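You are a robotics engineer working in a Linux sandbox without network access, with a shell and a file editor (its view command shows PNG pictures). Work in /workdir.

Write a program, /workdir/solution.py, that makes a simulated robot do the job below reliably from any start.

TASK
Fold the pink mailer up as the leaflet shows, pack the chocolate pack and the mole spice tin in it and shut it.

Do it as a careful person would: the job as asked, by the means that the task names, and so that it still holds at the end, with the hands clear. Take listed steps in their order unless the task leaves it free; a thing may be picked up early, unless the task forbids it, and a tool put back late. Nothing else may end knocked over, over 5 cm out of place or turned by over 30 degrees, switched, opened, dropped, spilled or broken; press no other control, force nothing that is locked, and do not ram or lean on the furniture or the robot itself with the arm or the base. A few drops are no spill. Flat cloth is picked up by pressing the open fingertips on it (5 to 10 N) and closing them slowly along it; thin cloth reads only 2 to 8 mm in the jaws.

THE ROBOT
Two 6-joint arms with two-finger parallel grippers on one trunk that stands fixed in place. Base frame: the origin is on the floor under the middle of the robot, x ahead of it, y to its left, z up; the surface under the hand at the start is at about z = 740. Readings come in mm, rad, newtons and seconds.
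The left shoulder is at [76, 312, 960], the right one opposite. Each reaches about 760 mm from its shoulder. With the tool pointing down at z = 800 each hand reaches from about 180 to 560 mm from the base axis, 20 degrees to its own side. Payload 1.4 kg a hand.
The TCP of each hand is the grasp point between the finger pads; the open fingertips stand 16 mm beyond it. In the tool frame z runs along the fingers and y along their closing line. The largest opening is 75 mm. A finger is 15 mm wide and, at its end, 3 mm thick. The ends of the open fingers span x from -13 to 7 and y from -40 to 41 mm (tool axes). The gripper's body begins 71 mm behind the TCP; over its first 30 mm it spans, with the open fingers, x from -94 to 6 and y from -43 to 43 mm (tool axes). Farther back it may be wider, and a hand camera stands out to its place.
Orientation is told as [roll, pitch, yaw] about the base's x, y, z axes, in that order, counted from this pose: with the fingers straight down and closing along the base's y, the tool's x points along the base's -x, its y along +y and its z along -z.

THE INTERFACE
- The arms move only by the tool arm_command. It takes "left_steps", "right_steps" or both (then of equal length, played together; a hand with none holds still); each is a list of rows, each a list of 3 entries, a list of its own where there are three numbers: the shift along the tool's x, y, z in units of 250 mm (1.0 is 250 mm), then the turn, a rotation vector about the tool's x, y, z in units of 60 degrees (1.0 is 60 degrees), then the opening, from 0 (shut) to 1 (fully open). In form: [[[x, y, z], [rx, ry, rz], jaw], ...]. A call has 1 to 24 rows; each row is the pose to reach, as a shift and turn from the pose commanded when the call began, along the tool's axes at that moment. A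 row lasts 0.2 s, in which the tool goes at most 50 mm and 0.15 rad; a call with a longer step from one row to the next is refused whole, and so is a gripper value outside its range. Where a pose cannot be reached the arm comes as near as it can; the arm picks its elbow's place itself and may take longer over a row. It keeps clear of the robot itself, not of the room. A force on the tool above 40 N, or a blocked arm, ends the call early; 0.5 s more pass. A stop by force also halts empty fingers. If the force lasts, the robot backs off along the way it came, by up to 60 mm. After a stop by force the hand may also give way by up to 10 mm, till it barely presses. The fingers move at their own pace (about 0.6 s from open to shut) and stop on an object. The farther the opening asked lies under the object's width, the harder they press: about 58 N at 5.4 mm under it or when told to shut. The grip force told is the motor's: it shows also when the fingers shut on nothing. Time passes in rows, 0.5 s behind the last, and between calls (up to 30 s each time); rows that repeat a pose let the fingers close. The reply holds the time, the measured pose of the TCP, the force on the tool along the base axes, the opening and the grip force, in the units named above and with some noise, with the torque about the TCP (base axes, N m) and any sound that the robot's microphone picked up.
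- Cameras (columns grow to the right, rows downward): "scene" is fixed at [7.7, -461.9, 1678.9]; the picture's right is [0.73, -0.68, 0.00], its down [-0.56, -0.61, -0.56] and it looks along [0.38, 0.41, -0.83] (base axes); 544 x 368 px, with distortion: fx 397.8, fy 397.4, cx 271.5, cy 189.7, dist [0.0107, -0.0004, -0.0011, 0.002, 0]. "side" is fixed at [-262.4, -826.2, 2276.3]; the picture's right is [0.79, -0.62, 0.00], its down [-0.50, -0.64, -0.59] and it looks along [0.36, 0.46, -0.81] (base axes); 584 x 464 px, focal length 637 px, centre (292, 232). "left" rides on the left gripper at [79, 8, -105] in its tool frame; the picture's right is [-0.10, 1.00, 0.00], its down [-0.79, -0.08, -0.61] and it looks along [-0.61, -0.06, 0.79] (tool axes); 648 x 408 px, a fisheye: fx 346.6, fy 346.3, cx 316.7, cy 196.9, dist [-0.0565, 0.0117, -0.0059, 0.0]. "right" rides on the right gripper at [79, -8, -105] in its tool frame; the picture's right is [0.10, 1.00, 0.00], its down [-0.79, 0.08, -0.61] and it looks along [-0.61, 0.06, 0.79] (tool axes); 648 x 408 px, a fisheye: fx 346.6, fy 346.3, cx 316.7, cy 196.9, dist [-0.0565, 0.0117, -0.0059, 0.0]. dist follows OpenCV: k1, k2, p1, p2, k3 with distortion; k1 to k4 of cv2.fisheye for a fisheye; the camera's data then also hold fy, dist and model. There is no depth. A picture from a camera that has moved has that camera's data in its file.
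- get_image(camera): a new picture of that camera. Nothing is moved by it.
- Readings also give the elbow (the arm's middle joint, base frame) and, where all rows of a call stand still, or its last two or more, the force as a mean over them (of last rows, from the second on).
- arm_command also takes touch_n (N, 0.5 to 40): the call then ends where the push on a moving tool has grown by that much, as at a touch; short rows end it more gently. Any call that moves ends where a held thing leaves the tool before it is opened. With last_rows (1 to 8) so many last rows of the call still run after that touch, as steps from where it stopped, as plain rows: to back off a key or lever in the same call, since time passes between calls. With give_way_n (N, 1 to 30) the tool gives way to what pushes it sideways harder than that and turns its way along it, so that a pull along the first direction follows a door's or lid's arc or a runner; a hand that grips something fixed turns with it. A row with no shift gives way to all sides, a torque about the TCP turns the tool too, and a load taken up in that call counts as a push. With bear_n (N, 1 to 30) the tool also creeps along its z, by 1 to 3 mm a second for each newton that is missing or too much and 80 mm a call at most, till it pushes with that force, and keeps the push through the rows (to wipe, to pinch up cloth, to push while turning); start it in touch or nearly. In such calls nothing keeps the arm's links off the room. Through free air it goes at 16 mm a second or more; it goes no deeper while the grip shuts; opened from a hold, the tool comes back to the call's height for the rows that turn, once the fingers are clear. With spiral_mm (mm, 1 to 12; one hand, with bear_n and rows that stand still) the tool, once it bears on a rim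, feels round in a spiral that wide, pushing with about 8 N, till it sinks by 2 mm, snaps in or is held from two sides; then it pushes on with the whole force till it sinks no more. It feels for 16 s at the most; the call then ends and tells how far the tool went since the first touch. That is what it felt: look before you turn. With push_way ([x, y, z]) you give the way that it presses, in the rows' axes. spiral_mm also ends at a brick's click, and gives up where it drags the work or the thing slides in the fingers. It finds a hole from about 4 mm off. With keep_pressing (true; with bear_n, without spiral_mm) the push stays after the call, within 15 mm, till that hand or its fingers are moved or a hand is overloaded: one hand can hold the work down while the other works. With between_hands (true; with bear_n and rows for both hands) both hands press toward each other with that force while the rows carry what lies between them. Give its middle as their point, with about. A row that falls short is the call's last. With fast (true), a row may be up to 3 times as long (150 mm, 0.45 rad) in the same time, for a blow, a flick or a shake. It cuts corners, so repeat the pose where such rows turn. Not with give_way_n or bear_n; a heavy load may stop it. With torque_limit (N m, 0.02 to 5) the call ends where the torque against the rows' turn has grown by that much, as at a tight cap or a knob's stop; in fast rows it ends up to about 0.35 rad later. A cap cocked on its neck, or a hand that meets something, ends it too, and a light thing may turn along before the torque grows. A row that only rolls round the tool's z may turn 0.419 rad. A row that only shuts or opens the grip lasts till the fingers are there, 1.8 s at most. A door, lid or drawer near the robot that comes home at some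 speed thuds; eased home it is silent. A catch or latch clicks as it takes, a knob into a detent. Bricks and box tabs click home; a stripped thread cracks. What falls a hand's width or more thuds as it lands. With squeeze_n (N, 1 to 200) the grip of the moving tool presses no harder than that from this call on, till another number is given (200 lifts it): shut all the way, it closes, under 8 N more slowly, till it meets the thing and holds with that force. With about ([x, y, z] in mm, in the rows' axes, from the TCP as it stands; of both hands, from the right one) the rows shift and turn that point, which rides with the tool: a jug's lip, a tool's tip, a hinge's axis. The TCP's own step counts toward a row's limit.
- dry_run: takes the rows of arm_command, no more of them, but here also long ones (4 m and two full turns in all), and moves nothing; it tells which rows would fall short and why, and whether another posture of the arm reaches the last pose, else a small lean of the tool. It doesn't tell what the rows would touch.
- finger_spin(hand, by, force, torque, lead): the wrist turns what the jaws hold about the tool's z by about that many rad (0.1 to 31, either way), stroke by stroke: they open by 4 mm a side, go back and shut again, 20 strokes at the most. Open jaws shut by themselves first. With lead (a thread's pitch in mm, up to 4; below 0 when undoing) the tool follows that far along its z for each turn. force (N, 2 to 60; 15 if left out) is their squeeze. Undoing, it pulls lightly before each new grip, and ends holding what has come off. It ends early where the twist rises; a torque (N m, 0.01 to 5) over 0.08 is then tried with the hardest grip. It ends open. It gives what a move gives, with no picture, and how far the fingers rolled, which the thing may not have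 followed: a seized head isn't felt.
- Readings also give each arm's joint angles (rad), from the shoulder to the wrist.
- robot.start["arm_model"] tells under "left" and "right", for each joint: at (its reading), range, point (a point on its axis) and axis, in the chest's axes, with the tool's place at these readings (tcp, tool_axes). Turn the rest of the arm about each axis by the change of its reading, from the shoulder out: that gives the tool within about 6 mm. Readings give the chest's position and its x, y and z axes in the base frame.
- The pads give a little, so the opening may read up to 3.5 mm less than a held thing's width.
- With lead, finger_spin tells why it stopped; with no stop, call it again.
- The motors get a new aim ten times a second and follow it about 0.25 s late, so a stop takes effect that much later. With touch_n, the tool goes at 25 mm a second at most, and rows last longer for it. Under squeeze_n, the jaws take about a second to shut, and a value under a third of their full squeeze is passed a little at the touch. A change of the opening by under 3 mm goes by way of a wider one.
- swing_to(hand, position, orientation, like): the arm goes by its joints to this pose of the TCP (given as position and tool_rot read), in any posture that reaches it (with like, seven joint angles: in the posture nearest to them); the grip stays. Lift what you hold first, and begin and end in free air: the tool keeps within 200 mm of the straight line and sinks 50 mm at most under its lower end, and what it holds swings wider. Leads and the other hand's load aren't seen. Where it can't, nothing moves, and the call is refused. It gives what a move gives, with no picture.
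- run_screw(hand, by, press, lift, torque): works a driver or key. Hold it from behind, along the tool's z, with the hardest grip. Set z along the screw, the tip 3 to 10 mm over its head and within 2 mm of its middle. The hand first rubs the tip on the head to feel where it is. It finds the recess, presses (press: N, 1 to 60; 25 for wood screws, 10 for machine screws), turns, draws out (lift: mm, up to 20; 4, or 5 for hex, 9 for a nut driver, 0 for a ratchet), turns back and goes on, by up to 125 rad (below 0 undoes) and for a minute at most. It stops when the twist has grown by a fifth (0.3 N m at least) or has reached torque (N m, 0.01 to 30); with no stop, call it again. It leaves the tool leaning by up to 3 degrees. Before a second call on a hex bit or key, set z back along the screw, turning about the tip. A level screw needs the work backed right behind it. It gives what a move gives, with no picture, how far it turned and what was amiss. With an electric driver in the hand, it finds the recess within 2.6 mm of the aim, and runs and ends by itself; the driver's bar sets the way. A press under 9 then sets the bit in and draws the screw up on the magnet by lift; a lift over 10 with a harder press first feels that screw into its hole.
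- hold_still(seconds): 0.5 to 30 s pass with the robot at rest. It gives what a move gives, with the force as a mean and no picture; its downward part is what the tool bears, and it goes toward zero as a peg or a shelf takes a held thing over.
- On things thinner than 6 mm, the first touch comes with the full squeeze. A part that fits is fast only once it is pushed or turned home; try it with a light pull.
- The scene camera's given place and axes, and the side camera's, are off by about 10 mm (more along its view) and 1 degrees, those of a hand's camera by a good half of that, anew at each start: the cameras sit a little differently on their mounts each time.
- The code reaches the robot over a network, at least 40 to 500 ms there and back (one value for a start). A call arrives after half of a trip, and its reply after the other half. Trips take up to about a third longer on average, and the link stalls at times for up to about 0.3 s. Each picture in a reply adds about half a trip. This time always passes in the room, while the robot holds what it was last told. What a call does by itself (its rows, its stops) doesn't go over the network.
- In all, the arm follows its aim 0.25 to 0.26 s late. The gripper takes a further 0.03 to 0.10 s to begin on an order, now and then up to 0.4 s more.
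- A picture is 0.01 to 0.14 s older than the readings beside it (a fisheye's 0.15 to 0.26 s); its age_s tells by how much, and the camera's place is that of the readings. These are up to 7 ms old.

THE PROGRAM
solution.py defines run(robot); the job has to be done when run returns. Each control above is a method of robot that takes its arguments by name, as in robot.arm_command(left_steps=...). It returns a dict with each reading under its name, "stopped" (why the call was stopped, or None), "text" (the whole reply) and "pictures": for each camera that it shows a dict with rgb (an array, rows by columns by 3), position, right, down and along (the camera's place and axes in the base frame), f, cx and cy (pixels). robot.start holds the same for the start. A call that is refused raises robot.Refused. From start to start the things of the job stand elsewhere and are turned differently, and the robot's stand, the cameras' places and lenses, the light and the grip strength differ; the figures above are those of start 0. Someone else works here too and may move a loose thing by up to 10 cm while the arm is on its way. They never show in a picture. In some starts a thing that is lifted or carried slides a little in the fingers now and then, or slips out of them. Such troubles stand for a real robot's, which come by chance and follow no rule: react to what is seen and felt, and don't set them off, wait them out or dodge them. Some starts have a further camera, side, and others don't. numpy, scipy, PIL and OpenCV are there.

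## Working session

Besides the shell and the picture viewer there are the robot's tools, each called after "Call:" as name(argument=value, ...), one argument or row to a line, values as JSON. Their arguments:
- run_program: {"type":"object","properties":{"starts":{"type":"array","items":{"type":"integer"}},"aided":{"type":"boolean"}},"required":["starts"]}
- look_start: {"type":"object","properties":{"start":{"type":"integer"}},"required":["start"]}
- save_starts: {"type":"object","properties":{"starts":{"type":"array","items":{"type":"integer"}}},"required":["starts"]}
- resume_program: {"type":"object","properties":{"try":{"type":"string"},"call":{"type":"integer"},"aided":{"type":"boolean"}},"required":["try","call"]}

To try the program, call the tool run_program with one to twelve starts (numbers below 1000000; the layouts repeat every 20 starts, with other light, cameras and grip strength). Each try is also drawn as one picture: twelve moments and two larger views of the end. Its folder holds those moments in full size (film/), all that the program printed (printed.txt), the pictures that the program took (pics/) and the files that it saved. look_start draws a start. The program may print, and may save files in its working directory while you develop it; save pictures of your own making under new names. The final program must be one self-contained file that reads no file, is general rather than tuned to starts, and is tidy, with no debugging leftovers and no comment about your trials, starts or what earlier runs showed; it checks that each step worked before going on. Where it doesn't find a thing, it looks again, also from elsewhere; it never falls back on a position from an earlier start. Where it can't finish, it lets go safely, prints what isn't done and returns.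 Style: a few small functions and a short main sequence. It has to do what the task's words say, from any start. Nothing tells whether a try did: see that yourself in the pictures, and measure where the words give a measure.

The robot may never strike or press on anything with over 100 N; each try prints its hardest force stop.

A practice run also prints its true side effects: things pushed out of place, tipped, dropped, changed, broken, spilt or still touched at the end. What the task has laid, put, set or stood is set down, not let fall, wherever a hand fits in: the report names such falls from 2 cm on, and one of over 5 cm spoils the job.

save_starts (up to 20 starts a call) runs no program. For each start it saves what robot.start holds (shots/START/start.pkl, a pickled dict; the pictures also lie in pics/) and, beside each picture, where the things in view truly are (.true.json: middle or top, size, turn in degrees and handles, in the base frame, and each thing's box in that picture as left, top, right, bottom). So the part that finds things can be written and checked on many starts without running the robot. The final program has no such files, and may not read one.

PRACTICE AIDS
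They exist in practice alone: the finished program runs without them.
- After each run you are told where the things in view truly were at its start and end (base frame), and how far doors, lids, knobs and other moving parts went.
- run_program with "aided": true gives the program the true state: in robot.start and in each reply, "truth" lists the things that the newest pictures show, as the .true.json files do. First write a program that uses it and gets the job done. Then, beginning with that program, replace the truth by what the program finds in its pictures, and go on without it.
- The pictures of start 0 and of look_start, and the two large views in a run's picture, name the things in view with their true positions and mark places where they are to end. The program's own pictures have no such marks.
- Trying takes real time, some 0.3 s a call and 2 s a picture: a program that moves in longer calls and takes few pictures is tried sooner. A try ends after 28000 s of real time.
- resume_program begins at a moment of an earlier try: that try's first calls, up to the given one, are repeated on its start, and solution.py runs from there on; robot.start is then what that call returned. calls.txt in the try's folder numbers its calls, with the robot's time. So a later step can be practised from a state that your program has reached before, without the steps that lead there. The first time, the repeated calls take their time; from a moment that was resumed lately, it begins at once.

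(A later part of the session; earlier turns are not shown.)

```bash
cd /workdir; cat runs/068_start0/out.txt | cut -c1-200 | sed -n '30,260p'
```

```text
  FIND chocolate pack 583,197,173 true 582,199,750,-7,0
31 prepare>seek: r 137.5,277.8,190.0 e 0,1,-0 r1 F -6,1,-2 j75 
  FIND spice tin 500,-187,98 true 503,-188,750,-144,0
MARK make_room call=32 t=66 real=55 cpu=4
33 park>pick: l 259.0,194.8,59.4 e 0,-1,-3 r0 F 0,1,2 j75 choc=597,268,750
  FIND chocolate pack 590,268,179 true 588,272,750,-1,0
35 park>pick: l 262.4,265.5,53.9 e 1,-2,2 r0 F 6,0,0 j75 
  FIND chocolate pack 591,269,179 true 588,272,750,-1,0
37 pick>settle: l 272.1,266.6,31.2 e 2,-2,-1 r0 F -7,0,1 j75 
38 park>pick: l 273.9,266.4,8.1 e 0,-2,-2 r0 F 1,1,2 j75 
39 park>pick: l 275.3,264.9,7.8 e -1,0,-2 r1 F 6,0,2 j48 
40 attempt>park: l 235.1,306.5,22.9 e 1,0,3 r1 F 7,1,-2 j48 choc=558,311,764
41 put>settle: l 234.9,306.6,22.7 e 1,0,3 r1 F 4,0,-3 j48 
42 park>put: l 236.3,307.3,16.7 e 0,-1,-1 r0 F -7,0,1 j48 choc=560,310,760
43 park>put: l 235.6,307.0,7.2 e 1,0,-2 r0 F 1,0,3 j48 choc=559,310,750
44 park>put: l 236.0,306.8,7.7 e 0,0,-3 r0 F 0,1,-0 j56 
45 park>put: l 235.6,305.6,47.7 e 1,1,2 r0 F 0,0,-2 j56 
46 park>seek: l 122.6,261.6,188.8 e 0,0,1 r0 F -4,0,-2 j73 
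  FIND chocolate pack 552,312,180 true 549,314,750,0,0
48 look>rest: l -50.4,142.3,128.6 e 0,-2,1 r0 F 3,-1,-0 j0 | r -50.5,140.0,127.2 e 0,-1,3 r0 F 3,-2,-1 j0 
  SEE q=0.79 cpu=0.4 at 309.8,12.3,-1.6 err -0.5,0.2,-0.0 
MARK make_room call=50 t=98 real=79 cpu=5
51 park>pick: r 181.8,197.0,57.0 e 2,0,-1 r0 F -2,1,2 j75 box=1,0,0
  FIND spice tin 501,-189,149 true 503,-188,750,-144,0
53 pick>settle: r 194.6,195.9,30.7 e 2,0,-1 r0 F -5,1,1 j75 
54 park>pick: r 195.5,194.9,7.5 e 1,1,-1 r0 F -2,1,2 j75 
55 park>pick: r 196.1,195.4,6.5 e 0,0,-0 r0 F 0,1,0 j54 
56 attempt>park: r 241.9,259.8,27.7 e 1,1,-2 r1 F -6,1,1 j54 tin=553,-257,771
57 put>settle: r 242.2,260.1,27.4 e 0,0,-1 r1 F -4,0,0 j54 tin=554,-257,771
58 park>put: r 240.7,260.3,17.1 e 2,0,-1 r1 F -4,0,2 j54 tin=552,-257,761
59 park>put: r 242.2,260.1,6.1 e 1,0,-1 r1 F -1,0,3 j54 tin=553,-257,750
60 park>put: r 242.2,260.1,5.2 e 0,0,-0 r0 F -4,1,2 j63 
61 park>put: r 242.8,260.3,47.0 e 0,0,3 r0 F 0,0,-1 j63 
62 park>seek: r 138.7,277.8,189.3 e -1,1,1 r0 F 3,-1,1 j75 
  FIND spice tin 546,-255,140 true 547,-253,750,-158,0
64 look>rest: l -49.6,141.9,128.5 e 0,-1,2 r0 F 0,-1,-1 j0 | r -49.3,139.8,129.8 e -1,0,0 r1 F 3,0,1 j0 
  SEE q=0.77 cpu=0.4 at 309.6,12.3,-1.6 err -0.7,0.2,-0.0 
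MARK make_room call=66 t=127 real=100 cpu=6
67 attempt>drag: l -8.5,122.9,4.0 e 0,-1,-0 r0 F 1,2,13 j0 | r -8.6,123.6,3.7 e 1,-2,-0 r1 F -2,2,11 j0 
68 attempt>drag: l 4.3,116.5,3.9 e 15,-6,-0 r4 F -8,3,16 j0 | r 19.8,133.6,3.7 e 6,0,-0 r2 F -6,-1,10 j0 box=17,-7,3
69 attempt>drag: l -8.8,137.2,59.1 e 1,0,2 r0 F 1,-1,-2 j0 | r -9.3,136.3,59.6 e 1,1,2 r0 F 0,0,-3 j0 box=-12,4,1
70 look>rest: l -70.0,139.2,129.6 e 0,1,0 r0 F 3,-1,0 j0 | r -69.5,139.6,129.1 e 0,0,1 r1 F 2,-1,-0 j0 
  SEE q=0.79 cpu=0.5 at 328.3,4.3,0.9 err -0.1,0.1,-0.5 
73 calibrate>photograph: r -10.1,295.0,190.0 e -3,-1,-0 r1 F -4,-1,-1 j0 box=0,0,0
74 calibrate>photograph: l -63.7,140.1,130.3 e 0,0,-0 r0 F 2,0,1 j0 
76 calibrate>photograph: l -5.4,19.0,61.6 e 2,1,-2 r0 F -2,4,0 j50 
78 calibrate>photograph: l 68.2,10.0,81.9 e -2,0,-2 r0 F -4,2,-0 j0 
80 calibrate>photograph: l 36.2,130.0,60.4 e 0,0,-0 r0 F -3,-2,1 j75 
82 calibrate>photograph: l 5.5,119.1,58.8 e 1,1,1 r0 F 2,0,-2 j24 
84 calibrate>photograph: l -4.4,-1.1,61.1 e 1,1,-1 r1 F -3,3,0 j0 
86 calibrate>photograph: l 7.4,138.0,70.7 e -1,2,-1 r1 F -3,1,1 j0 
88 calibrate>photograph: l -2.7,286.9,189.6 e -1,-1,0 r0 F 4,1,0 j0 
89 calibrate>photograph: r -64.0,139.4,130.5 e 1,1,-1 r0 F 2,-1,0 j0 
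91 calibrate>photograph: r -5.2,21.9,59.7 e 2,-2,0 r0 F -2,2,1 j50 
93 calibrate>photograph: r 68.0,10.5,79.5 e -1,0,0 r1 F -4,2,1 j0 
95 calibrate>photograph: r 38.2,130.6,60.5 e -2,0,-1 r1 F 0,0,2 j75 
97 calibrate>photograph: r 6.2,120.6,60.2 e 1,0,-0 r0 F 2,1,-2 j24 
99 calibrate>photograph: r -2.9,-1.0,61.2 e 0,1,-1 r1 F -1,2,0 j0 
101 calibrate>photograph: r 6.2,139.6,70.0 e 1,1,0 r1 F -3,1,-0 j0 
103 calibrate>photograph: r -14.4,293.6,188.6 e 1,1,1 r0 F 2,1,-0 j0 
  sight l q=0.81 box 328,4,1 cam 1.1,0.8,1.2,0.2,-0.2,0.0
  sight l q=0.75 box 328,4,1 cam -0.2,-1.7,-0.2,-0.3,-0.0,0.1
  sight l q=0.83 box 328,2,1 cam -1.2,-1.6,0.7,-0.3,0.2,0.2
  sight l q=0.83 box 328,4,1 cam 3.4,-0.3,1.0,-0.1,-0.5,-0.1
  sight l q=0.72 box 326,4,1 cam 2.2,0.6,-0.4,-0.3,-0.3,-0.2
  sight l q=0.81 box 328,0,1 cam -1.5,0.9,4.8,0.2,0.5,0.2
  sight l q=0.76 box 328,4,1 cam -0.1,-0.2,0.7,-0.1,-0.1,-0.0
  sight r q=0.79 box 326,4,1 cam -0.0,-0.9,-1.5,-0.0,-0.1,0.0
  sight r q=0.77 box 330,4,1 cam 1.9,-1.5,0.7,-0.2,-0.0,-0.1
  sight r q=0.86 box 328,6,1 cam 1.3,-1.9,0.1,-0.3,-0.2,-0.3
  sight r q=0.83 box 328,6,1 cam -1.0,-1.6,-1.5,-0.4,0.1,-0.1
  sight r q=0.78 box 326,6,1 cam -2.3,-1.2,-2.1,-0.4,0.7,-0.2
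  sight r q=0.77 box 326,8,1 cam 1.4,0.3,3.4,0.2,-0.1,-0.1
  sight r q=0.72 box 328,4,1 cam 0.1,-1.0,0.8,-0.2,-0.0,0.1
  CAL miss 0.8,0.8,0.9,0.7,1.3,0.7,1.0,1.0,1.2,0.9,1.2,0.5,1.2,1.3,1.7,1.5,0.7,0.9,0.9,1.1,1.2,1.2,1.0,0.4 place 330.5,4.7,1.1 true [336.   2.   1.]
   left 0.1,-0.1,-0.0,1.5,1.6,0.4,-1.3,-0.4,-6.1,-0.3,-1.1,-0.1,0.2,0.6,-2.0,-0.0,-1.0,-0.3 mount -1.7,1.5,4.6,0.8,-0.1,0.0
   right -0.3,-0.2,0.2,1.6,-2.0,-0.4,1.3,0.4,-6.8,-0.2,-1.1,-0.3,1.1,0.4,-3.8,-0.1,-0.9,-0.2 mount 0.1,3.3,8.2,0.7,0.2,0.9
104 look>rest: l -70.2,141.8,128.5 e 0,-2,2 r0 F 2,-1,-0 j0 | r -68.0,141.5,128.4 e -2,-1,2 r0 F -4,0,-1 j0 
  SEE q=0.80 cpu=0.4 at 330.2,5.1,1.1 err -0.3,0.3,-0.0 
107 : l 83.0,149.7,12.2 e 1,0,-0 r0 F -4,-2,3 j75 
108 settle: l 82.4,150.1,6.4 e 2,0,-0 r0 F -3,-1,2 j75 
109 : l 83.6,150.7,4.2 e 0,-1,-0 r0 F -3,0,2 j75 
110 : l 83.7,150.7,4.2 e 0,-1,-1 r0 F -3,-1,2 j75 
111 : l 83.9,150.7,2.9 e 0,-1,-1 r0 F -1,-1,1 j75 
112 : l 83.5,150.5,2.2 e 0,0,-1 r0 F 1,0,1 j75 
113 : l 83.1,149.8,1.4 e 1,0,-1 r0 F -4,0,3 j75 
114 : l 83.1,149.5,1.4 e 1,1,-2 r1 F -4,-1,3 j75 
115 : l 83.1,149.6,1.3 e 1,0,-3 r1 F 0,0,4 j75 
116 : l 82.7,148.7,1.1 e 1,1,-5 r1 F -3,1,6 j75 
117 : l 82.5,148.4,0.9 e 2,2,-7 r2 F -3,3,7 j75 
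  TOUCH left 4.2,4.2,2.9,2.2,1.4,1.4,1.3,1.1,0.9
118 : l 83.6,148.5,43.2 e 0,1,2 r1 F 3,2,-2 j75 
119 : r 84.4,151.3,11.8 e 0,-1,0 r1 F -5,-1,2 j75 
120 settle: r 84.2,150.6,6.2 e 0,-1,-0 r1 F 0,0,2 j75 
121 : r 84.0,150.7,3.7 e 0,-1,0 r1 F -5,0,2 j75 
122 : r 84.2,150.7,3.6 e 0,-1,-1 r1 F -3,0,2 j75 
123 : r 84.0,151.1,2.6 e 0,-1,-1 r1 F -3,0,2 j75 
124 : r 83.9,150.8,2.4 e 0,-1,-1 r1 F -4,-1,4 j75 
125 : r 83.8,150.6,2.3 e 0,-1,-2 r1 F -3,0,3 j75 
126 : r 83.7,150.1,2.0 e 0,0,-3 r0 F -3,0,4 j75 
127 : r 83.5,149.6,1.9 e 1,0,-4 r1 F -2,1,5 j75 
128 : r 83.3,149.3,1.6 e 1,1,-6 r1 F -3,2,7 j75 
129 : r 83.1,149.3,1.6 e 1,1,-8 r1 F -2,3,8 j75 
  TOUCH right 3.7,3.6,2.6,2.4,2.3,2.0,1.9,1.6,1.6
130 : r 84.7,148.6,44.4 e -1,1,1 r1 F 1,0,-2 j75 
131 rest: l -70.0,138.2,129.1 e 0,2,1 r1 F 2,0,-0 j0 | r -70.3,139.7,129.1 e 0,0,1 r1 F 2,0,0 j0 
MARK lift the back wall call=131 t=241 real=191 cpu=10
132 start_back_wall>hold: r -2.4,7.2,0.5 e 2,-2,3 r1 F -1,2,25 j0 
133 raise_ear>scoop: l 80.0,139.9,9.2 e 2,-1,-1 r1 F -3,0,2 j74 
134 scoop>settle: l 80.3,139.8,3.9 e 2,-1,-0 r1 F -5,0,3 j74 
135 raise_ear>scoop: l 82.9,129.7,1.9 e -1,-3,-0 r1 F 4,7,2 j74 
136 raise_ear>scoop: l 82.3,122.2,26.4 e 0,-6,5 r2 F 2,7,1 j75 LBE=31
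137 start_back_wall>raise_ear: l 82.5,139.8,29.5 e -1,0,1 r0 F -4,-1,0 j75 LBE=10
138 start_back_wall>slide_under: l 82.5,146.6,10.9 e -2,-1,0 r0 F 0,0,2 j75 
139 slide_under>settle: l 83.2,139.4,4.3 e -1,0,-1 r0 F 0,0,2 j75 
140 slide_under>settle: l 83.0,139.1,4.1 e -1,0,-1 r0 F 0,1,2 j75 b 0,0,-1 
141 slide_under>settle: l 81.9,139.0,2.3 e 0,0,-0 r0 F 1,1,0 j75 b 0,0,-1 
142 slide_under>settle: l 82.0,139.4,2.4 e 0,0,1 r0 F 1,0,-2 j75 b 0,0,-0 
143 slide_under>settle: l 81.4,138.8,3.4 e 1,0,1 r0 F 3,1,-2 j75 b 0,0,1 
144 start_back_wall>slide_under: l 94.0,78.2,1.6 e 0,-6,3 r1 F -2,10,3 j75 b 0,0,1 BW=6 lid=-1 LBE=24 box=1,0,0
145 start_back_wall>fold: l 93.6,78.0,8.0 e -1,-4,4 r1 F 4,5,-9 j75 b 0,0,1 BW=13 LBE=25
146 start_back_wall>fold: l 91.5,75.3,18.0 e -2,-1,2 r1 F 3,4,-11 j75 b 0,0,1 BW=28 LBE=27 box=2,-1,-1
147 start_back_wall>fold: l 85.7,74.8,25.2 e 0,-1,2 r1 F 5,6,-10 j75 b 0,0,1 BW=42 LBE=26
148 start_back_wall>fold: l 77.2,73.7,32.6 e 2,0,1 r1 F 7,6,-9 j75 b 0,0,1 BW=58 lid=-3 LBE=23 LLW=-2 box=2,-2,-1
149 start_back_wall>fold: l 72.5,73.2,35.2 e 0,1,3 r1 F 8,7,-9 j75 b 0,0,1 BW=66 lid=-9 LBE=22 LLW=-8
 dwell 
151 start_back_wall>fold: l 93.5,74.7,12.9 e -1,-1,1 r1 F -3,0,3 j75 b 0,0,1 BW=33 lid=-2 LBE=18 LLW=-1
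152 attempt>start_back_wall: l 78.6,147.5,74.5 e 0,0,4 r1 F 1,0,-2 j75 b 0,0,1 BW=30 LBE=12
153 start_back_wall>release: r 0.8,4.7,77.4 e -1,0,3 r0 F 1,1,-2 j0 
154 look>rest: l -70.5,139.7,130.2 e 1,0,-0 r1 F 3,0,-1 j0 | r -68.3,140.5,128.6 e -2,0,1 r1 F 1,0,-1 j0 
  SEE q=0.76 cpu=0.8 at 331.4,2.5,-0.3 err -1.1,-0.2,-0.4 BW=31 LBE=14
MARK make_room call=156 t=290 real=240 cpu=11
157 attempt>drag: l -9.1,122.8,3.2 e 1,-1,0 r0 F -3,3,13 j0 | r -7.5,122.7,3.5 e 0,-1,0 r1 F -1,0,10 j0 box=1,0,0
158 attempt>drag: l 33.8,122.9,3.3 e 11,-3,0 r3 F -6,2,10 j0 | r 38.1,126.3,3.5 e 8,-2,0 r2 F -7,1,11 j0 BW=28 box=39,-1,0
159 attempt>drag: l -9.3,136.8,60.9 e 1,0,1 r0 F 0,0,-3 j0 | r -9.2,135.0,60.9 e 1,2,1 r0 F 0,0,-2 j0 box=-13,1,0
160 look>rest: l -68.9,139.5,129.0 e -1,0,1 r0 F 4,0,-0 j0 | r -69.9,139.8,129.5 e 0,0,1 r1 F 4,-1,-0 j0 
  SEE q=0.76 cpu=0.4 at 371.4,0.5,0.3 err -0.1,-0.3,0.2 BW=29 LBE=13 LLW=-2
MARK make_room call=162 t=305 real=253 cpu=12
163 attempt>drag: l -8.4,123.4,3.4 e 0,-1,0 r0 F 2,1,13 j0 | r -8.3,122.8,3.4 e 0,-1,0 r1 F -3,2,10 j0 box=0,0,-0
164 attempt>drag: l -1.5,124.9,3.2 e 8,-3,0 r2 F -7,2,12 j0 | r 0.7,125.4,3.5 e 4,-3,0 r1 F -7,2,9 j0 box=5,0,1
165 attempt>drag: l -10.2,138.2,59.6 e 2,-1,2 r0 F -3,0,-1 j0 | r -8.8,137.6,60.7 e 1,-1,1 r0 F 0,0,-2 j0 box=-7,0,1
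166 look>rest: l -70.1,139.2,130.0 e 0,1,-0 r0 F 4,-1,0 j0 | r -67.8,139.7,129.7 e -2,0,0 r1 F 2,0,-0 j0 
  SEE q=0.77 cpu=0.4 at 377.2,0.1,0.7 err -0.3,0.3,-0.4 BW=29 LBE=12 LLW=-2
MARK fold the back wall up call=168 t=319 real=263 cpu=12
170 fold_back_wall>hold: r -22.5,-10.3,-1.0 e 1,0,4 r1 F -1,1,20 j0 lid=-1 box=0,0,0
171 fold_back_wall>swing_back_wall: l 149.4,70.0,18.5 e 1,-2,1 r0 F -1,4,1 j0 BW=32 LLW=4 ROW=1 box=0,-2,-3
172 swing_back_wall>fold: l 137.4,68.4,42.2 e 3,0,6 r1 F 0,1,-5 j0 BW=42 lid=0 LLW=9 box=1,-3,-5
173 swing_back_wall>fold: l 120.2,66.2,74.4 e 2,2,-3 r1 F 1,0,-4 j0 BW=51 lid=1 LLW=27 box=2,-4,-6
174 swing_back_wall>fold: l 94.7,67.4,87.3 e 2,1,-0 r0 F 8,2,-3 j0 BW=69 lid=3 LLW=15
175 swing_back_wall>fold: l 67.8,67.6,92.0 e 1,0,1 r0 F 5,2,-2 j0 BW=87 LLW=12
176 swing_back_wall>fold: l 42.7,68.6,87.3 e -1,-1,4 r1 F 8,2,-1 j0 BW=102 lid=5 LLW=11
177 swing_back_wall>fold: l 15.3,70.3,77.0 e 1,-2,5 r1 F 6,0,-1 j0 BW=121 LBE=2 LLW=10 LWT=1 RFE=1 box=1,-4,-6
178 swing_back_wall>fold: l -2.3,70.9,61.9 e -2,-3,5 r2 F 5,3,1 j0 BW=136 lid=6 LBE=-1
179 swing_back_wall>fold: l -7.4,69.7,57.4 e -8,-2,-3 r2 F 3,6,7 j0 BW=140 lid=2 LBE=-9 box=1,-5,-6
 dwell lid=1 LBE=-12
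181 swing_back_wall>fold: l 102.1,68.0,86.3 e 0,0,-2 r0 F 0,0,2 j0 BW=81 LBE=-2 RBE=-1 ROW=0
182 fold_back_wall>swing_back_wall: l 39.3,225.0,109.7 e 1,0,0 r0 F 2,2,-2 j0 
183 fold_back_wall>release: r -21.6,-9.6,39.2 e 0,0,1 r0 F 1,-1,-3 j0 
184 attempt>fold_back_wall: r -23.9,109.7,80.4 e -1,0,-0 r0 F -3,1,0 j0 
185 look>rest: l -71.6,138.6,129.5 e 2,1,1 r0 F 1,0,-1 j0 | r -69.6,139.0,130.0 e 0,1,0 r1 F 2,-2,-1 j0 
  SEE q=0.84 cpu=0.7 at 377.5,-6.1,-4.9 err -1.0,-1.0,-0.0 BW=81 lid=3 LBE=9(+11) LLW=9(-2)
  CHEAT
MARK make_room call=187 t=367 real=305 cpu=13
188 attempt>drag: l -9.4,122.3,3.8 e 1,0,-0 r1 F -3,1,9 j0 | r -8.5,123.9,3.6 e 1,-2,-0 r1 F 0,0,9 j0 box=0,0,0
189 attempt>drag: l 26.9,131.7,3.7 e 6,-1,-0 r1 F -8,2,11 j0 | r 46.5,116.4,3.7 e 7,-4,-0 r1 F -5,1,8 j0 box=39,7,3
190 attempt>drag: l -9.7,137.2,59.6 e 2,0,2 r0 F 0,0,-2 j0 | r -9.5,137.9,60.2 e 2,-1,1 r0 F -1,0,-2 j0 box=-9,-1,-2
191 look>rest: l -69.4,138.8,129.1 e -1,1,1 r0 F 2,0,-1 j0 | r -70.9,139.4,129.7 e 1,1,0 r0 F 2,-1,-2 j0 
  SEE q=0.83 cpu=0.5 at 420.0,-1.2,-1.6 err -0.6,-0.1,0.3 BW=77(-4) lid=3 LBE=-2 LLW=10
MARK fold the front wall up call=193 t=382 real=317 cpu=14
194 fold_front_wall>hold: r 15.6,-5.9,-0.0 e 2,-4,4 r1 F -3,6,26 j0 BW=78 box=1,0,-0
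195 raise_ear>scoop: l -78.6,140.2,7.8 e 1,-1,1 r1 F -3,-2,2 j75 
196 scoop>settle: l -78.8,140.0,2.5 e 1,-1,1 r1 F -2,0,1 j75 
197 scoop>settle: l -78.6,139.9,2.9 e 1,-1,2 r0 F 0,0,-1 j75 b 0,0,1 
198 raise_ear>scoop: l -78.8,131.6,1.5 e 1,-5,1 r1 F 4,8,3 j75 b 0,0,1 
199 raise_ear>scoop: l -78.9,124.2,26.6 e 1,-7,5 r2 F 4,8,-1 j75 b 0,0,1 LFE=32
200 fold_front_wall>raise_ear: l -79.1,141.2,30.5 e 1,-1,1 r1 F -1,0,2 j75 b 0,0,1 LFE=10
201 fold_front_wall>slide_under: l -99.7,144.4,12.7 e 1,1,-1 r0 F 0,0,2 j75 b 0,0,1 box=1,1,-0
202 slide_under>settle: l -100.2,137.1,4.7 e 1,1,-0 r0 F 1,1,3 j75 b 0,0,1 
203 slide_under>settle: l -100.7,137.6,3.5 e 2,0,-0 r0 F -1,1,3 j75 b 0,0,-0 
204 fold_front_wall>slide_under: l -99.4,73.3,-0.4 e 0,-3,3 r1 F -1,7,4 j75 b 0,0,-0 FW=9 LFE=19
205 fold_front_wall>fold: l -95.8,74.7,10.1 e -2,-5,5 r3 F 0,0,-11 j75 b 0,0,-0 FW=15 LFE=24 box=1,1,-0/t2
206 fold_front_wall>fold: l -93.1,75.5,17.4 e -1,-6,9 r3 F -4,3,-9 j75 b 0,0,-0 FW=17 LFE=25 LOW=1 ROW=1 box=2,1,-0/t4
207 fold_front_wall>fold: l -83.9,75.9,31.8 e -4,-6,4 r2 F -5,2,-10 j75 b 0,0,-0 FW=42 LFE=27 box=1,2,-0/t5
208 fold_front_wall>fold: l -72.2,73.8,39.9 e -7,-4,3 r2 F -5,4,-9 j65 b 0,0,-0 FW=76 LFE=20 box=1,2,-0
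209 fold_front_wall>fold: l -60.2,70.0,53.2 e -9,0,-5 r3 F -3,2,-5 j54 b 0,0,-0 FW=93 BW=77 LFE=14
210 fold_front_wall>fold: l -52.6,68.7,57.1 e -5,1,-6 r2 F -3,2,-3 j42 b 0,0,-0 FW=100 LFE=13 LOW=0
211 fold_front_wall>fold: l -42.6,66.8,57.1 e -2,3,-6 r2 F -8,5,7 j31 b 0,0,-0 FW=109 LFE=12 LOW=-2 LWT=2 box=1,2,-0/t1
212 fold_front_wall>fold: l -37.0,65.2,50.6 e 6,5,-3 r2 F -7,3,7 j22 b 0,0,-0 FW=116 LFE=10 LOW=-3 LWT=3
213 fold_front_wall>fold: l -32.4,71.1,30.9 e 13,-1,9 r3 F -4,-2,2 j16 b 0,0,-0 FW=132 LFE=0 LOW=0 LWT=1 RFE=0 ROW=0 box=1,2,-0
214 fold_front_wall>fold: l -27.0,68.8,26.5 e 16,1,4 r4 F -8,6,12 j10 b 0,0,-0 FW=142 LFE=-11 RFE=-14
 dwell 
216 fold_front_wall>fold: l -76.9,71.2,43.6 e 0,-1,1 r0 F 0,0,2 j10 b 0,0,-0 FW=84 LFE=2 RFE=-1
217 attempt>fold_front_wall: l -91.0,179.5,89.1 e 1,0,1 r0 F 1,-1,-3 j0 b 0,0,-0 FW=83
218 fold_front_wall>release: r 17.1,-9.6,76.8 e 1,0,3 r0 F 0,0,-2 j0 
219 look>rest: l -71.2,139.5,131.5 e 1,0,-1 r0 F 0,0,0 j0 | r -69.3,140.1,128.4 e -1,0,2 r1 F 3,-1,-1 j0 
  SEE q=0.90 cpu=0.7 at 420.8,0.8,-2.2 err -0.7,-0.1,-0.3 FW=83 BW=76 lid=3(+2) LFE=2 LLW=10
MARK fold the left ears in call=221 t=444 real=371 cpu=15
222 fold_ears>hold: r -8.6,26.0,0.6 e 4,-1,3 r1 F -3,3,24 j0 box=1,0,0
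223 fold_ears>fold_ear: l -79.5,112.6,18.0 e -1,1,-3 r0 F -2,1,2 j0 box=1,1,0
224 fold_ear>fold: l -58.8,120.0,16.0 e -1,-1,-1 r0 F -3,-1,2 j0 FW=84 LFE=14
225 fold_ear>fold: l -43.5,119.0,16.1 e -1,0,-1 r0 F -4,0,1 j0 FW=88 LFE=30
226 fold_ear>fold: l -32.1,110.6,15.2 e 1,2,-0 r1 F -3,1,2 j0 FW=87 LFE=49
227 fold_ear>fold: l -24.1,96.8,17.8 e 2,4,-3 r1 F -3,2,4 j0 FW=85 LFE=72
228 fold_ear>fold: l -22.6,83.1,16.7 e 4,3,-2 r1 F 0,3,3 j0 LFE=99
229 fold_ear>fold: l -26.0,69.8,13.6 e 5,2,1 r2 F 2,2,-2 j0 FW=80 LFE=126
230 fold_ear>fold: l -33.2,60.8,13.2 e 5,0,2 r1 F 1,1,-1 j0 FW=78 LFE=147 box=2,1,0
231 fold_ear>fold: l -34.5,58.7,13.9 e 3,-1,1 r0 F 4,1,-3 j0 LFE=150
 dwell LFE=151
233 fold_ear>fold: l -20.5,98.9,13.8 e -1,0,1 r1 F 2,-1,-1 j0 LFE=88
234 fold_ears>fold_ear: l -0.8,190.6,52.7 e 1,-1,2 r0 F -3,-1,1 j0 
235 fold_ears>fold_ear: l 76.1,115.1,14.2 e 1,-1,1 r0 F 2,0,-0 j0 
236 fold_ear>fold: l 55.0,117.8,12.6 e 2,2,2 r0 F 9,2,-3 j0 LBE=10
237 fold_ear>fold: l 42.8,116.5,14.2 e 0,2,1 r1 F 6,1,-2 j0 LBE=28
238 fold_ear>fold: l 28.8,110.2,15.1 e 2,1,-0 r1 F 6,2,-2 j0 LBE=52
239 fold_ear>fold: l 21.5,96.7,18.8 e 0,3,-4 r1 F 6,1,-4 j0 BW=76 LBE=76
240 fold_ear>fold: l 19.3,83.1,18.5 e -1,3,-3 r1 F 3,2,-1 j0 LBE=98
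241 fold_ear>fold: l 23.1,72.3,17.3 e -2,0,-2 r0 F 2,1,-2 j0 BW=75 LBE=121
242 fold_ear>fold: l 33.7,65.7,15.0 e -6,-5,-0 r2 F 2,1,-3 j0 BW=67 LBE=146 box=2,2,0
243 fold_ear>fold: l 37.0,61.3,13.7 e -6,-3,1 r2 F 2,2,-2 j0 BW=66 LBE=157
 dwell 
245 fold_ear>fold: l 20.9,98.4,15.3 e 0,0,-0 r0 F 3,0,-1 j0 BW=67 LBE=92
246 fold_ears>fold_ear: l -0.5,188.7,55.0 e 0,1,0 r0 F 4,1,-1 j0 
247 fold_ears>release: r -5.6,24.8,88.6 e 1,0,1 r0 F 0,0,-3 j0 
248 look>rest: l -70.1,140.1,129.5 e 0,0,0 r1 F 2,-1,0 j0 | r -69.8,141.4,129.3 e 0,-1,1 r0 F -1,2,-2 j0 
  SEE q=0.89 cpu=0.8 at 422.0,3.0,-2.0 err -0.5,0.1,-0.2 FW=77 BW=66 lid=3(+2) LFE=89 LBE=90(-2) LLW=9
MARK fold the right ears in call=250 t=503 real=422 cpu=16
251 fold_ears>hold: l -8.9,24.8,0.2 e 4,0,3 r1 F -4,4,25 j0 box=1,0,0
252 fold_ears>fold_ear: r -81.8,112.9,16.9 e 1,0,-2 r0 F 0,2,3 j0 RFE=2
253 fold_ear>fold: r -59.2,118.5,15.8 e -1,1,-1 r0 F -4,0,3 j0 FW=89 RFE=15
254 fold_ear>fold: r -43.0,118.9,16.4 e -2,0,-1 r0 F -3,1,2 j0 FW=90 RFE=32
255 fold_ear>fold: r -32.0,111.5,16.5 e 1,1,-1 r1 F -4,1,3 j0 RFE=52
```

```bash
cd /workdir; grep -v sight runs/068_start15/out.txt | cut -c1-200 | tail -50
```

```text
58 park>pick: r -114.2,275.4,7.0 e 1,0,-1 r0 F 0,-1,3 j75 
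59 park>pick: r -114.0,275.6,6.0 e 0,0,-0 r0 F -1,-1,0 j54 
60 attempt>park: r 81.6,369.6,26.5 e -1,1,-0 r0 F -5,-4,0 j54 tin=554,-247,771
61 put>settle: r 81.6,369.7,26.6 e -1,1,-1 r0 F -3,-3,1 j54 
62 park>put: r 81.0,369.8,16.4 e -1,1,-0 r1 F 0,-1,2 j54 tin=554,-248,761
63 park>put: r 79.9,370.3,6.1 e 1,0,-1 r1 F 0,0,1 j54 tin=553,-249,751
64 park>put: r 79.7,370.4,5.1 e 1,0,-0 r0 F 1,0,-1 j63 tin=553,-249,750
65 park>put: r 80.0,370.5,48.6 e 0,0,1 r0 F -1,-1,-3 j63 
66 park>seek: r -13.5,321.9,187.7 e 0,-1,2 r0 F 0,-1,-1 j75 
  FIND spice tin 543,-253,127 true 545,-249,750,-1,0
68 look>rest: l 59.6,117.4,128.6 e 0,-1,1 r0 F 0,0,-1 j0 | r -73.6,131.4,130.5 e 1,-1,-0 r0 F 3,3,-0 j0 
  SEE q=0.78 cpu=0.4 at 261.6,-2.9,36.2 err -0.5,-0.0,0.2 
MARK make_room call=70 t=106 real=93 cpu=6
71 attempt>drag: l 41.9,123.2,4.4 e 0,-1,-1 r0 F 1,3,19 j0 | r -8.6,123.4,3.6 e 1,-1,-0 r1 F 1,2,9 j0 LWT=1 box=0,0,-0
72 attempt>drag: l 144.3,54.3,4.6 e 27,-25,-1 r9 F -5,9,19 j0 | r -8.0,141.8,4.0 e -5,-4,-1 r2 F -3,3,6 j0 box=46,-31,-21
73 attempt>drag: l 40.9,136.0,61.0 e 1,1,0 r1 F 1,-1,-3 j0 | r -8.3,138.0,60.1 e 0,-1,1 r0 F 0,0,-2 j0 box=-20,-2,14
74 look>rest: l -69.7,139.9,129.9 e 0,0,0 r1 F 2,-1,1 j0 | r -70.3,140.2,129.4 e 0,0,1 r0 F -1,-1,-2 j0 
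  SEE q=0.82 cpu=0.5 at 320.1,-1.6,13.5 err -0.0,0.3,-0.5 
MARK make_room call=76 t=120 real=107 cpu=7
77 attempt>drag: l -9.6,123.5,4.7 e 2,-2,-1 r1 F 0,3,18 j0 | r -9.1,123.9,3.6 e 1,-2,-0 r0 F 2,1,10 j0 box=0,0,1
78 attempt>drag: l 12.7,124.6,4.8 e 28,-7,-1 r7 F -8,3,15 j0 | r -12.7,120.0,3.1 e -4,0,0 r1 F 4,3,11 j0 box=7,1,-3
79 attempt>drag: l -9.5,136.2,61.8 e 1,1,-0 r1 F -1,-1,-2 j0 | r -8.0,136.2,58.5 e 0,1,3 r0 F 1,-2,-3 j0 box=-9,1,9
80 look>rest: l -69.4,140.0,129.8 e -1,0,0 r0 F 3,-1,0 j0 | r -68.5,139.8,129.4 e -1,0,1 r1 F 2,-1,-0 j0 
  SEE q=0.80 cpu=0.4 at 330.7,0.1,8.5 err -0.4,-1.0,-0.5 
MARK make_room call=82 t=133 real=117 cpu=8
83 attempt>drag: l -8.9,122.8,4.6 e 1,-1,-1 r1 F -2,3,18 j0 | r -7.7,123.0,3.5 e 0,-1,0 r0 F 1,1,11 j0 box=1,1,0
84 attempt>drag: l -3.9,124.1,4.8 e 23,-4,-1 r6 F -10,4,18 j0 | r -10.6,122.3,3.0 e -6,-1,1 r1 F 4,3,11 j0 
85 attempt>drag: l -9.5,136.6,59.6 e 1,0,2 r1 F 0,-1,-1 j0 | r -6.3,136.3,60.9 e -2,1,1 r0 F 0,-1,-3 j0 box=-6,1,8
86 look>rest: l -69.9,139.8,130.0 e 0,0,0 r0 F -3,0,-1 j0 | r -70.0,139.9,129.3 e 0,0,1 r0 F 5,-1,-1 j0 
  SEE q=0.79 cpu=0.4 at 333.5,0.1,7.7 err -0.6,-1.0,-0.3 
MARK make_room call=88 t=144 real=127 cpu=8
89 attempt>drag: l -8.5,123.7,4.8 e 0,-2,-1 r0 F 2,5,18 j0 | r -8.0,123.0,3.2 e 0,-1,0 r0 F 1,0,12 j0 box=1,1,0
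90 attempt>drag: l -4.4,125.1,4.7 e 19,-4,-1 r5 F -10,3,20 j0 | r -11.1,121.6,3.1 e -7,-1,0 r2 F 5,4,10 j0 
91 attempt>drag: l -10.5,135.4,62.2 e 3,2,-1 r1 F 0,0,-2 j0 | r -6.2,138.4,60.6 e -2,-1,1 r1 F 2,0,-3 j0 box=-4,1,7
92 look>rest: l -69.2,140.1,129.5 e -1,0,0 r0 F 5,-2,1 j0 | r -69.0,140.3,129.5 e -1,0,0 r0 F 1,0,-1 j0 
  SEE q=0.81 cpu=0.5 at 335.0,0.9,7.2 err -1.1,-0.2,0.2 
MARK make_room call=94 t=156 real=138 cpu=9
95 attempt>drag: l -7.9,122.8,5.0 e 0,-1,-1 r1 F 1,0,14 j0 | r -7.9,123.5,3.6 e 0,-2,-0 r0 F 1,0,10 j0 box=1,0,-0
96 attempt>drag: l -4.2,124.3,5.1 e 16,-4,-2 r4 F -8,1,14 j0 | r -11.0,122.5,3.1 e -7,-1,0 r2 F 4,2,12 j0 
97 attempt>drag: l -9.4,136.2,62.1 e 1,1,-1 r0 F 1,-1,-2 j0 | r -8.0,138.0,58.8 e 0,-1,3 r0 F 2,-2,-2 j0 box=-3,1,7
98 look>rest: l -70.3,139.9,129.3 e 0,0,1 r0 F 1,-1,-2 j0 | r -69.8,139.9,130.1 e 0,0,-0 r1 F 4,-1,0 j0 
  SEE q=0.82 cpu=0.4 at 336.8,0.7,6.7 err -0.3,-0.4,-0.3 
MARK make_room call=100 t=168 real=149 cpu=9
101 attempt>drag: l -9.0,124.1,4.9 e 1,-2,-1 r1 F 0,2,19 j0 | r -7.2,122.7,3.6 e -1,-1,-0 r0 F 2,1,8 j0 box=0,0,0
102 attempt>drag: l -5.4,125.6,4.9 e 15,-5,-1 r4 F -7,4,17 j0 | r -10.7,121.1,3.0 e -8,0,1 r2 F 5,3,10 j0 
103 attempt>drag: l -9.1,134.8,60.0 e 1,2,1 r1 F 0,0,-3 j0 | r -9.0,137.8,60.2 e 1,-1,1 r0 F 1,-1,-3 j0 box=-2,1,7
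104 look>rest: l -69.3,140.3,129.0 e -1,0,1 r0 F -1,0,-1 j0 | r -68.9,139.7,129.1 e -1,0,1 r0 F 3,-1,-1 j0 
  SEE q=0.81 cpu=0.4 at 337.8,0.5,6.4 err -0.3,-0.6,-0.6 
END Unfinished('the mailer could not be brought into place') ['body:12', 'prepare:1374', 'make_room:1353']
FIN t=180 real=162 cpu=10 clock=01:54:42
```

```bash
cd /workdir; for s in 0 2 3 5 12 15; do echo "## $s"; grep -E "CAL|mount|>hold:" runs/068_start$s/out.txt | tail -n +4 | cut -c1-170; done
```

```text
## 0
  CAL miss 0.8,0.8,0.9,0.7,1.3,0.7,1.0,1.0,1.2,0.9,1.2,0.5,1.2,1.3,1.7,1.5,0.7,0.9,0.9,1.1,1.2,1.2,1.0,0.4 place 330.5,4.7,1.1 true [336.   2.   1.]
   left 0.1,-0.1,-0.0,1.5,1.6,0.4,-1.3,-0.4,-6.1,-0.3,-1.1,-0.1,0.2,0.6,-2.0,-0.0,-1.0,-0.3 mount -1.7,1.5,4.6,0.8,-0.1,0.0
   right -0.3,-0.2,0.2,1.6,-2.0,-0.4,1.3,0.4,-6.8,-0.2,-1.1,-0.3,1.1,0.4,-3.8,-0.1,-0.9,-0.2 mount 0.1,3.3,8.2,0.7,0.2,0.9
132 start_back_wall>hold: r -2.4,7.2,0.5 e 2,-2,3 r1 F -1,2,25 j0 
170 fold_back_wall>hold: r -22.5,-10.3,-1.0 e 1,0,4 r1 F -1,1,20 j0 lid=-1 box=0,0,0
194 fold_front_wall>hold: r 15.6,-5.9,-0.0 e 2,-4,4 r1 F -3,6,26 j0 BW=78 box=1,0,-0
222 fold_ears>hold: r -8.6,26.0,0.6 e 4,-1,3 r1 F -3,3,24 j0 box=1,0,0
251 fold_ears>hold: l -8.9,24.8,0.2 e 4,0,3 r1 F -4,4,25 j0 box=1,0,0
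## 2
  CAL miss 1.4,0.7,0.6,1.2,0.7,1.1,0.9,2.1,0.8,2.0,0.8,0.7,0.8,0.7,1.1,1.1,0.9,0.7,1.1,0.8,1.5,1.0,1.1 place 346.3,10.8,-2.6 true [345.  15.  -2.]
   left 0.6,-0.3,0.1,-2.2,1.2,-1.6,-3.3,-0.9,-2.7,-0.1,-0.8,-0.6,-0.1,0.0,-2.0,-0.1,-1.1,0.7 mount -2.1,0.7,-1.1,1.0,0.1,-0.3
   right -0.6,-0.3,0.5,1.1,-0.9,-1.6,3.3,0.9,-4.9,-0.4,-1.2,-0.6,2.0,-0.6,-6.8,-0.3,-1.3,-0.6 mount -0.3,1.6,-1.6,0.5,0.7,0.2
123 start_back_wall>hold: r -3.2,9.9,0.1 e 3,-5,3 r2 F 0,1,29 j0 
169 fold_back_wall>hold: r -21.9,-9.6,0.7 e 0,0,3 r1 F 0,0,19 j0 BW=26 lid=-1 box=0,0,0
199 fold_front_wall>hold: r 14.3,-6.9,0.2 e 4,-3,3 r1 F -4,5,28 j0 BW=78 box=-1,0,1
227 fold_ears>hold: r -7.3,26.9,1.9 e 2,-2,2 r1 F -4,7,28 j0 box=0,1,0
245 fold_ears>hold: r -7.5,25.8,1.5 e 3,-1,2 r1 F -5,7,27 j0 box=1,0,0
251 fold_ears>hold: r -7.8,25.6,1.5 e 3,-1,2 r1 F -5,6,26 j0 
257 fold_ears>hold: r -8.1,25.7,1.6 e 3,-1,2 r1 F -3,7,27 j0 box=1,1,0
## 3
  CAL miss 1.6,1.1,1.5,1.3,1.5,0.7,0.6,1.0,0.4,0.8,0.7,0.8,1.8,0.8,1.1,1.1,1.1,1.6,0.5,1.5,1.0,1.5,0.6,0.4 place 346.2,1.2,-4.4 true [357.  -6.  -6.]
   left -0.7,-0.1,0.1,4.9,-0.3,-0.6,3.5,1.3,-6.6,0.0,-1.0,0.7,0.7,1.4,-0.8,0.2,-1.0,0.1 mount -0.8,4.5,1.9,0.9,0.2,0.2
   right 0.6,-0.7,0.8,-1.2,-1.5,-1.9,-3.5,-1.3,-2.6,-0.3,-0.8,0.6,0.6,-0.4,-3.8,-0.1,-1.2,-0.8 mount -6.2,0.7,-3.9,1.0,-0.7,0.2
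123 start_back_wall>hold: r -3.3,8.6,0.2 e 3,-4,3 r1 F -1,1,25 j0 
156 fold_back_wall>hold: r -23.2,-8.6,-0.6 e 1,-1,4 r1 F -1,1,20 j0 box=-1,0,-0
180 fold_front_wall>hold: r 16.3,-6.6,-0.3 e 2,-3,4 r1 F -4,5,27 j0 BW=78 box=-1,0,-0
224 fold_front_wall>hold: r 15.4,-6.5,-0.8 e 3,-4,4 r1 F -4,6,26 j0 box=-1,0,-0
252 fold_front_wall>hold: r 15.8,-6.8,0.1 e 2,-3,3 r1 F -3,5,27 j0 BW=74 box=-1,0,0
274 fold_ears>hold: r -8.0,27.0,0.8 e 3,-2,3 r1 F -5,6,26 j0 box=-1,0,0
292 fold_ears>hold: r -8.3,26.8,0.9 e 3,-2,3 r1 F -4,5,26 j0 box=-1,1,0
298 fold_ears>hold: r -7.3,26.9,0.9 e 2,-2,3 r1 F -4,5,26 j0 box=-1,0,0
304 fold_ears>hold: r -8.2,26.2,1.0 e 3,-1,2 r1 F -5,6,24 j0 box=0,0,0
## 5
  CAL miss 1.6,0.8,1.6,1.6,2.1,1.3,1.7,1.6,1.1,0.9,1.8,0.9,1.4,0.8,1.1,3.2,0.9,1.2,1.0,1.4,0.7,1.3,1.0,0.7 place 347.4,16.1,-5.0 true [350.  15.  -6.]
   left -0.4,0.2,-0.3,2.3,-1.3,-1.6,2.7,-0.4,-7.2,-0.4,-1.2,0.4,1.8,1.2,-1.6,0.0,-1.2,0.6 mount 2.6,3.8,0.2,0.8,0.2,-0.1
   right 0.6,-0.1,0.3,-1.2,1.2,-1.7,-2.7,0.4,-5.0,-0.4,-1.5,0.6,0.1,-0.5,-3.8,-0.3,-1.2,-0.7 mount -4.4,1.5,8.6,1.1,0.2,-0.1
116 start_back_wall>hold: r -1.1,8.4,-0.1 e 1,-3,4 r1 F -1,2,26 j0 
149 fold_back_wall>hold: r -23.2,-9.8,-1.1 e 1,0,5 r1 F -2,-2,20 j0 box=0,-1,1
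173 fold_front_wall>hold: r 17.3,-7.5,0.6 e 1,-2,3 r1 F -3,5,25 j0 BW=78 box=0,1,-0
199 fold_ears>hold: r -7.1,27.7,0.3 e 2,-3,3 r1 F -5,7,27 j0 box=0,0,-0
217 fold_ears>hold: r -7.7,26.2,0.7 e 3,-1,3 r1 F -5,4,25 j0 box=1,1,-0
223 fold_ears>hold: r -5.5,26.2,0.3 e 1,-1,3 r0 F -4,4,26 j0 box=0,1,-0
229 fold_ears>hold: r -7.5,27.3,0.5 e 2,-2,3 r1 F -6,7,25 j0 box=0,1,-0
## 12
  CAL miss 0.9,0.5,0.7,0.5,1.6,1.2,1.0,1.2,0.8,2.7,1.4,0.6,0.9,0.8,1.6,1.6,0.5,1.1,1.9,1.0,1.0,0.8,1.7 place 334.2,3.4,4.9 true [344.   8.   6.]
   left 0.5,-0.5,0.8,0.0,-0.0,2.0,-2.1,2.1,-2.3,-0.0,-0.9,-0.4,0.5,-1.5,-2.2,-0.1,-1.0,-0.7 mount -3.5,1.4,5.4,1.2,0.5,-0.3
   right -0.3,0.7,-0.2,4.2,0.0,0.1,2.1,-2.1,-7.4,0.1,-1.5,-0.3,0.9,-0.2,-4.1,-0.1,-1.1,0.0 mount 3.2,2.5,9.5,0.6,0.1,-0.5
151 start_back_wall>hold: r -3.4,8.2,-0.4 e 3,-3,4 r1 F -2,0,24 j0 
172 start_back_wall>hold: r -3.1,8.0,-0.3 e 3,-3,4 r1 F -1,0,25 j0 box=0,0,0
207 fold_back_wall>hold: r -23.2,-9.0,-2.0 e 1,-1,6 r1 F -3,-1,19 j0 box=-1,0,-1
237 fold_front_wall>hold: r 14.2,-6.8,-1.5 e 4,-3,5 r1 F -2,4,24 j0 BW=78 box=-1,-1,-1
287 fold_front_wall>hold: r 14.4,-7.3,-1.4 e 4,-3,5 r1 F -3,3,22 j0 box=-1,0,-1
310 fold_front_wall>hold: r 14.4,-7.1,-1.9 e 4,-3,5 r1 F -1,3,25 j0 box=-1,1,-1
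327 fold_ears>hold: r -8.5,26.6,-0.4 e 4,-2,4 r1 F -3,3,22 j0 box=0,0,0
336 fold_ears>hold: r -9.0,26.2,-0.4 e 4,-1,4 r1 F -1,4,22 j0 box=0,0,-0
351 fold_ears>hold: r -10.2,26.3,-0.4 e 5,-1,4 r1 F -3,3,22 j0 box=-1,0,-1
360 fold_ears>hold: r -8.5,25.7,-0.3 e 3,-1,4 r1 F -1,1,21 j0 box=-1,0,-1
389 fold_ears>hold: l -9.0,25.6,1.1 e 4,-1,2 r1 F -5,6,27 j0 box=-1,-1,-0
404 fold_ears>hold: l -7.2,25.1,1.4 e 2,0,2 r1 F -6,6,25 j0 box=-1,-1,-1
413 fold_ears>hold: l -8.1,25.1,1.5 e 3,0,2 r1 F -3,5,26 j0 box=0,-1,-0
448 fold_ears>hold: l -8.9,25.1,0.8 e 4,0,3 r1 F -6,5,28 j0 box=-1,0,-1
## 15
```

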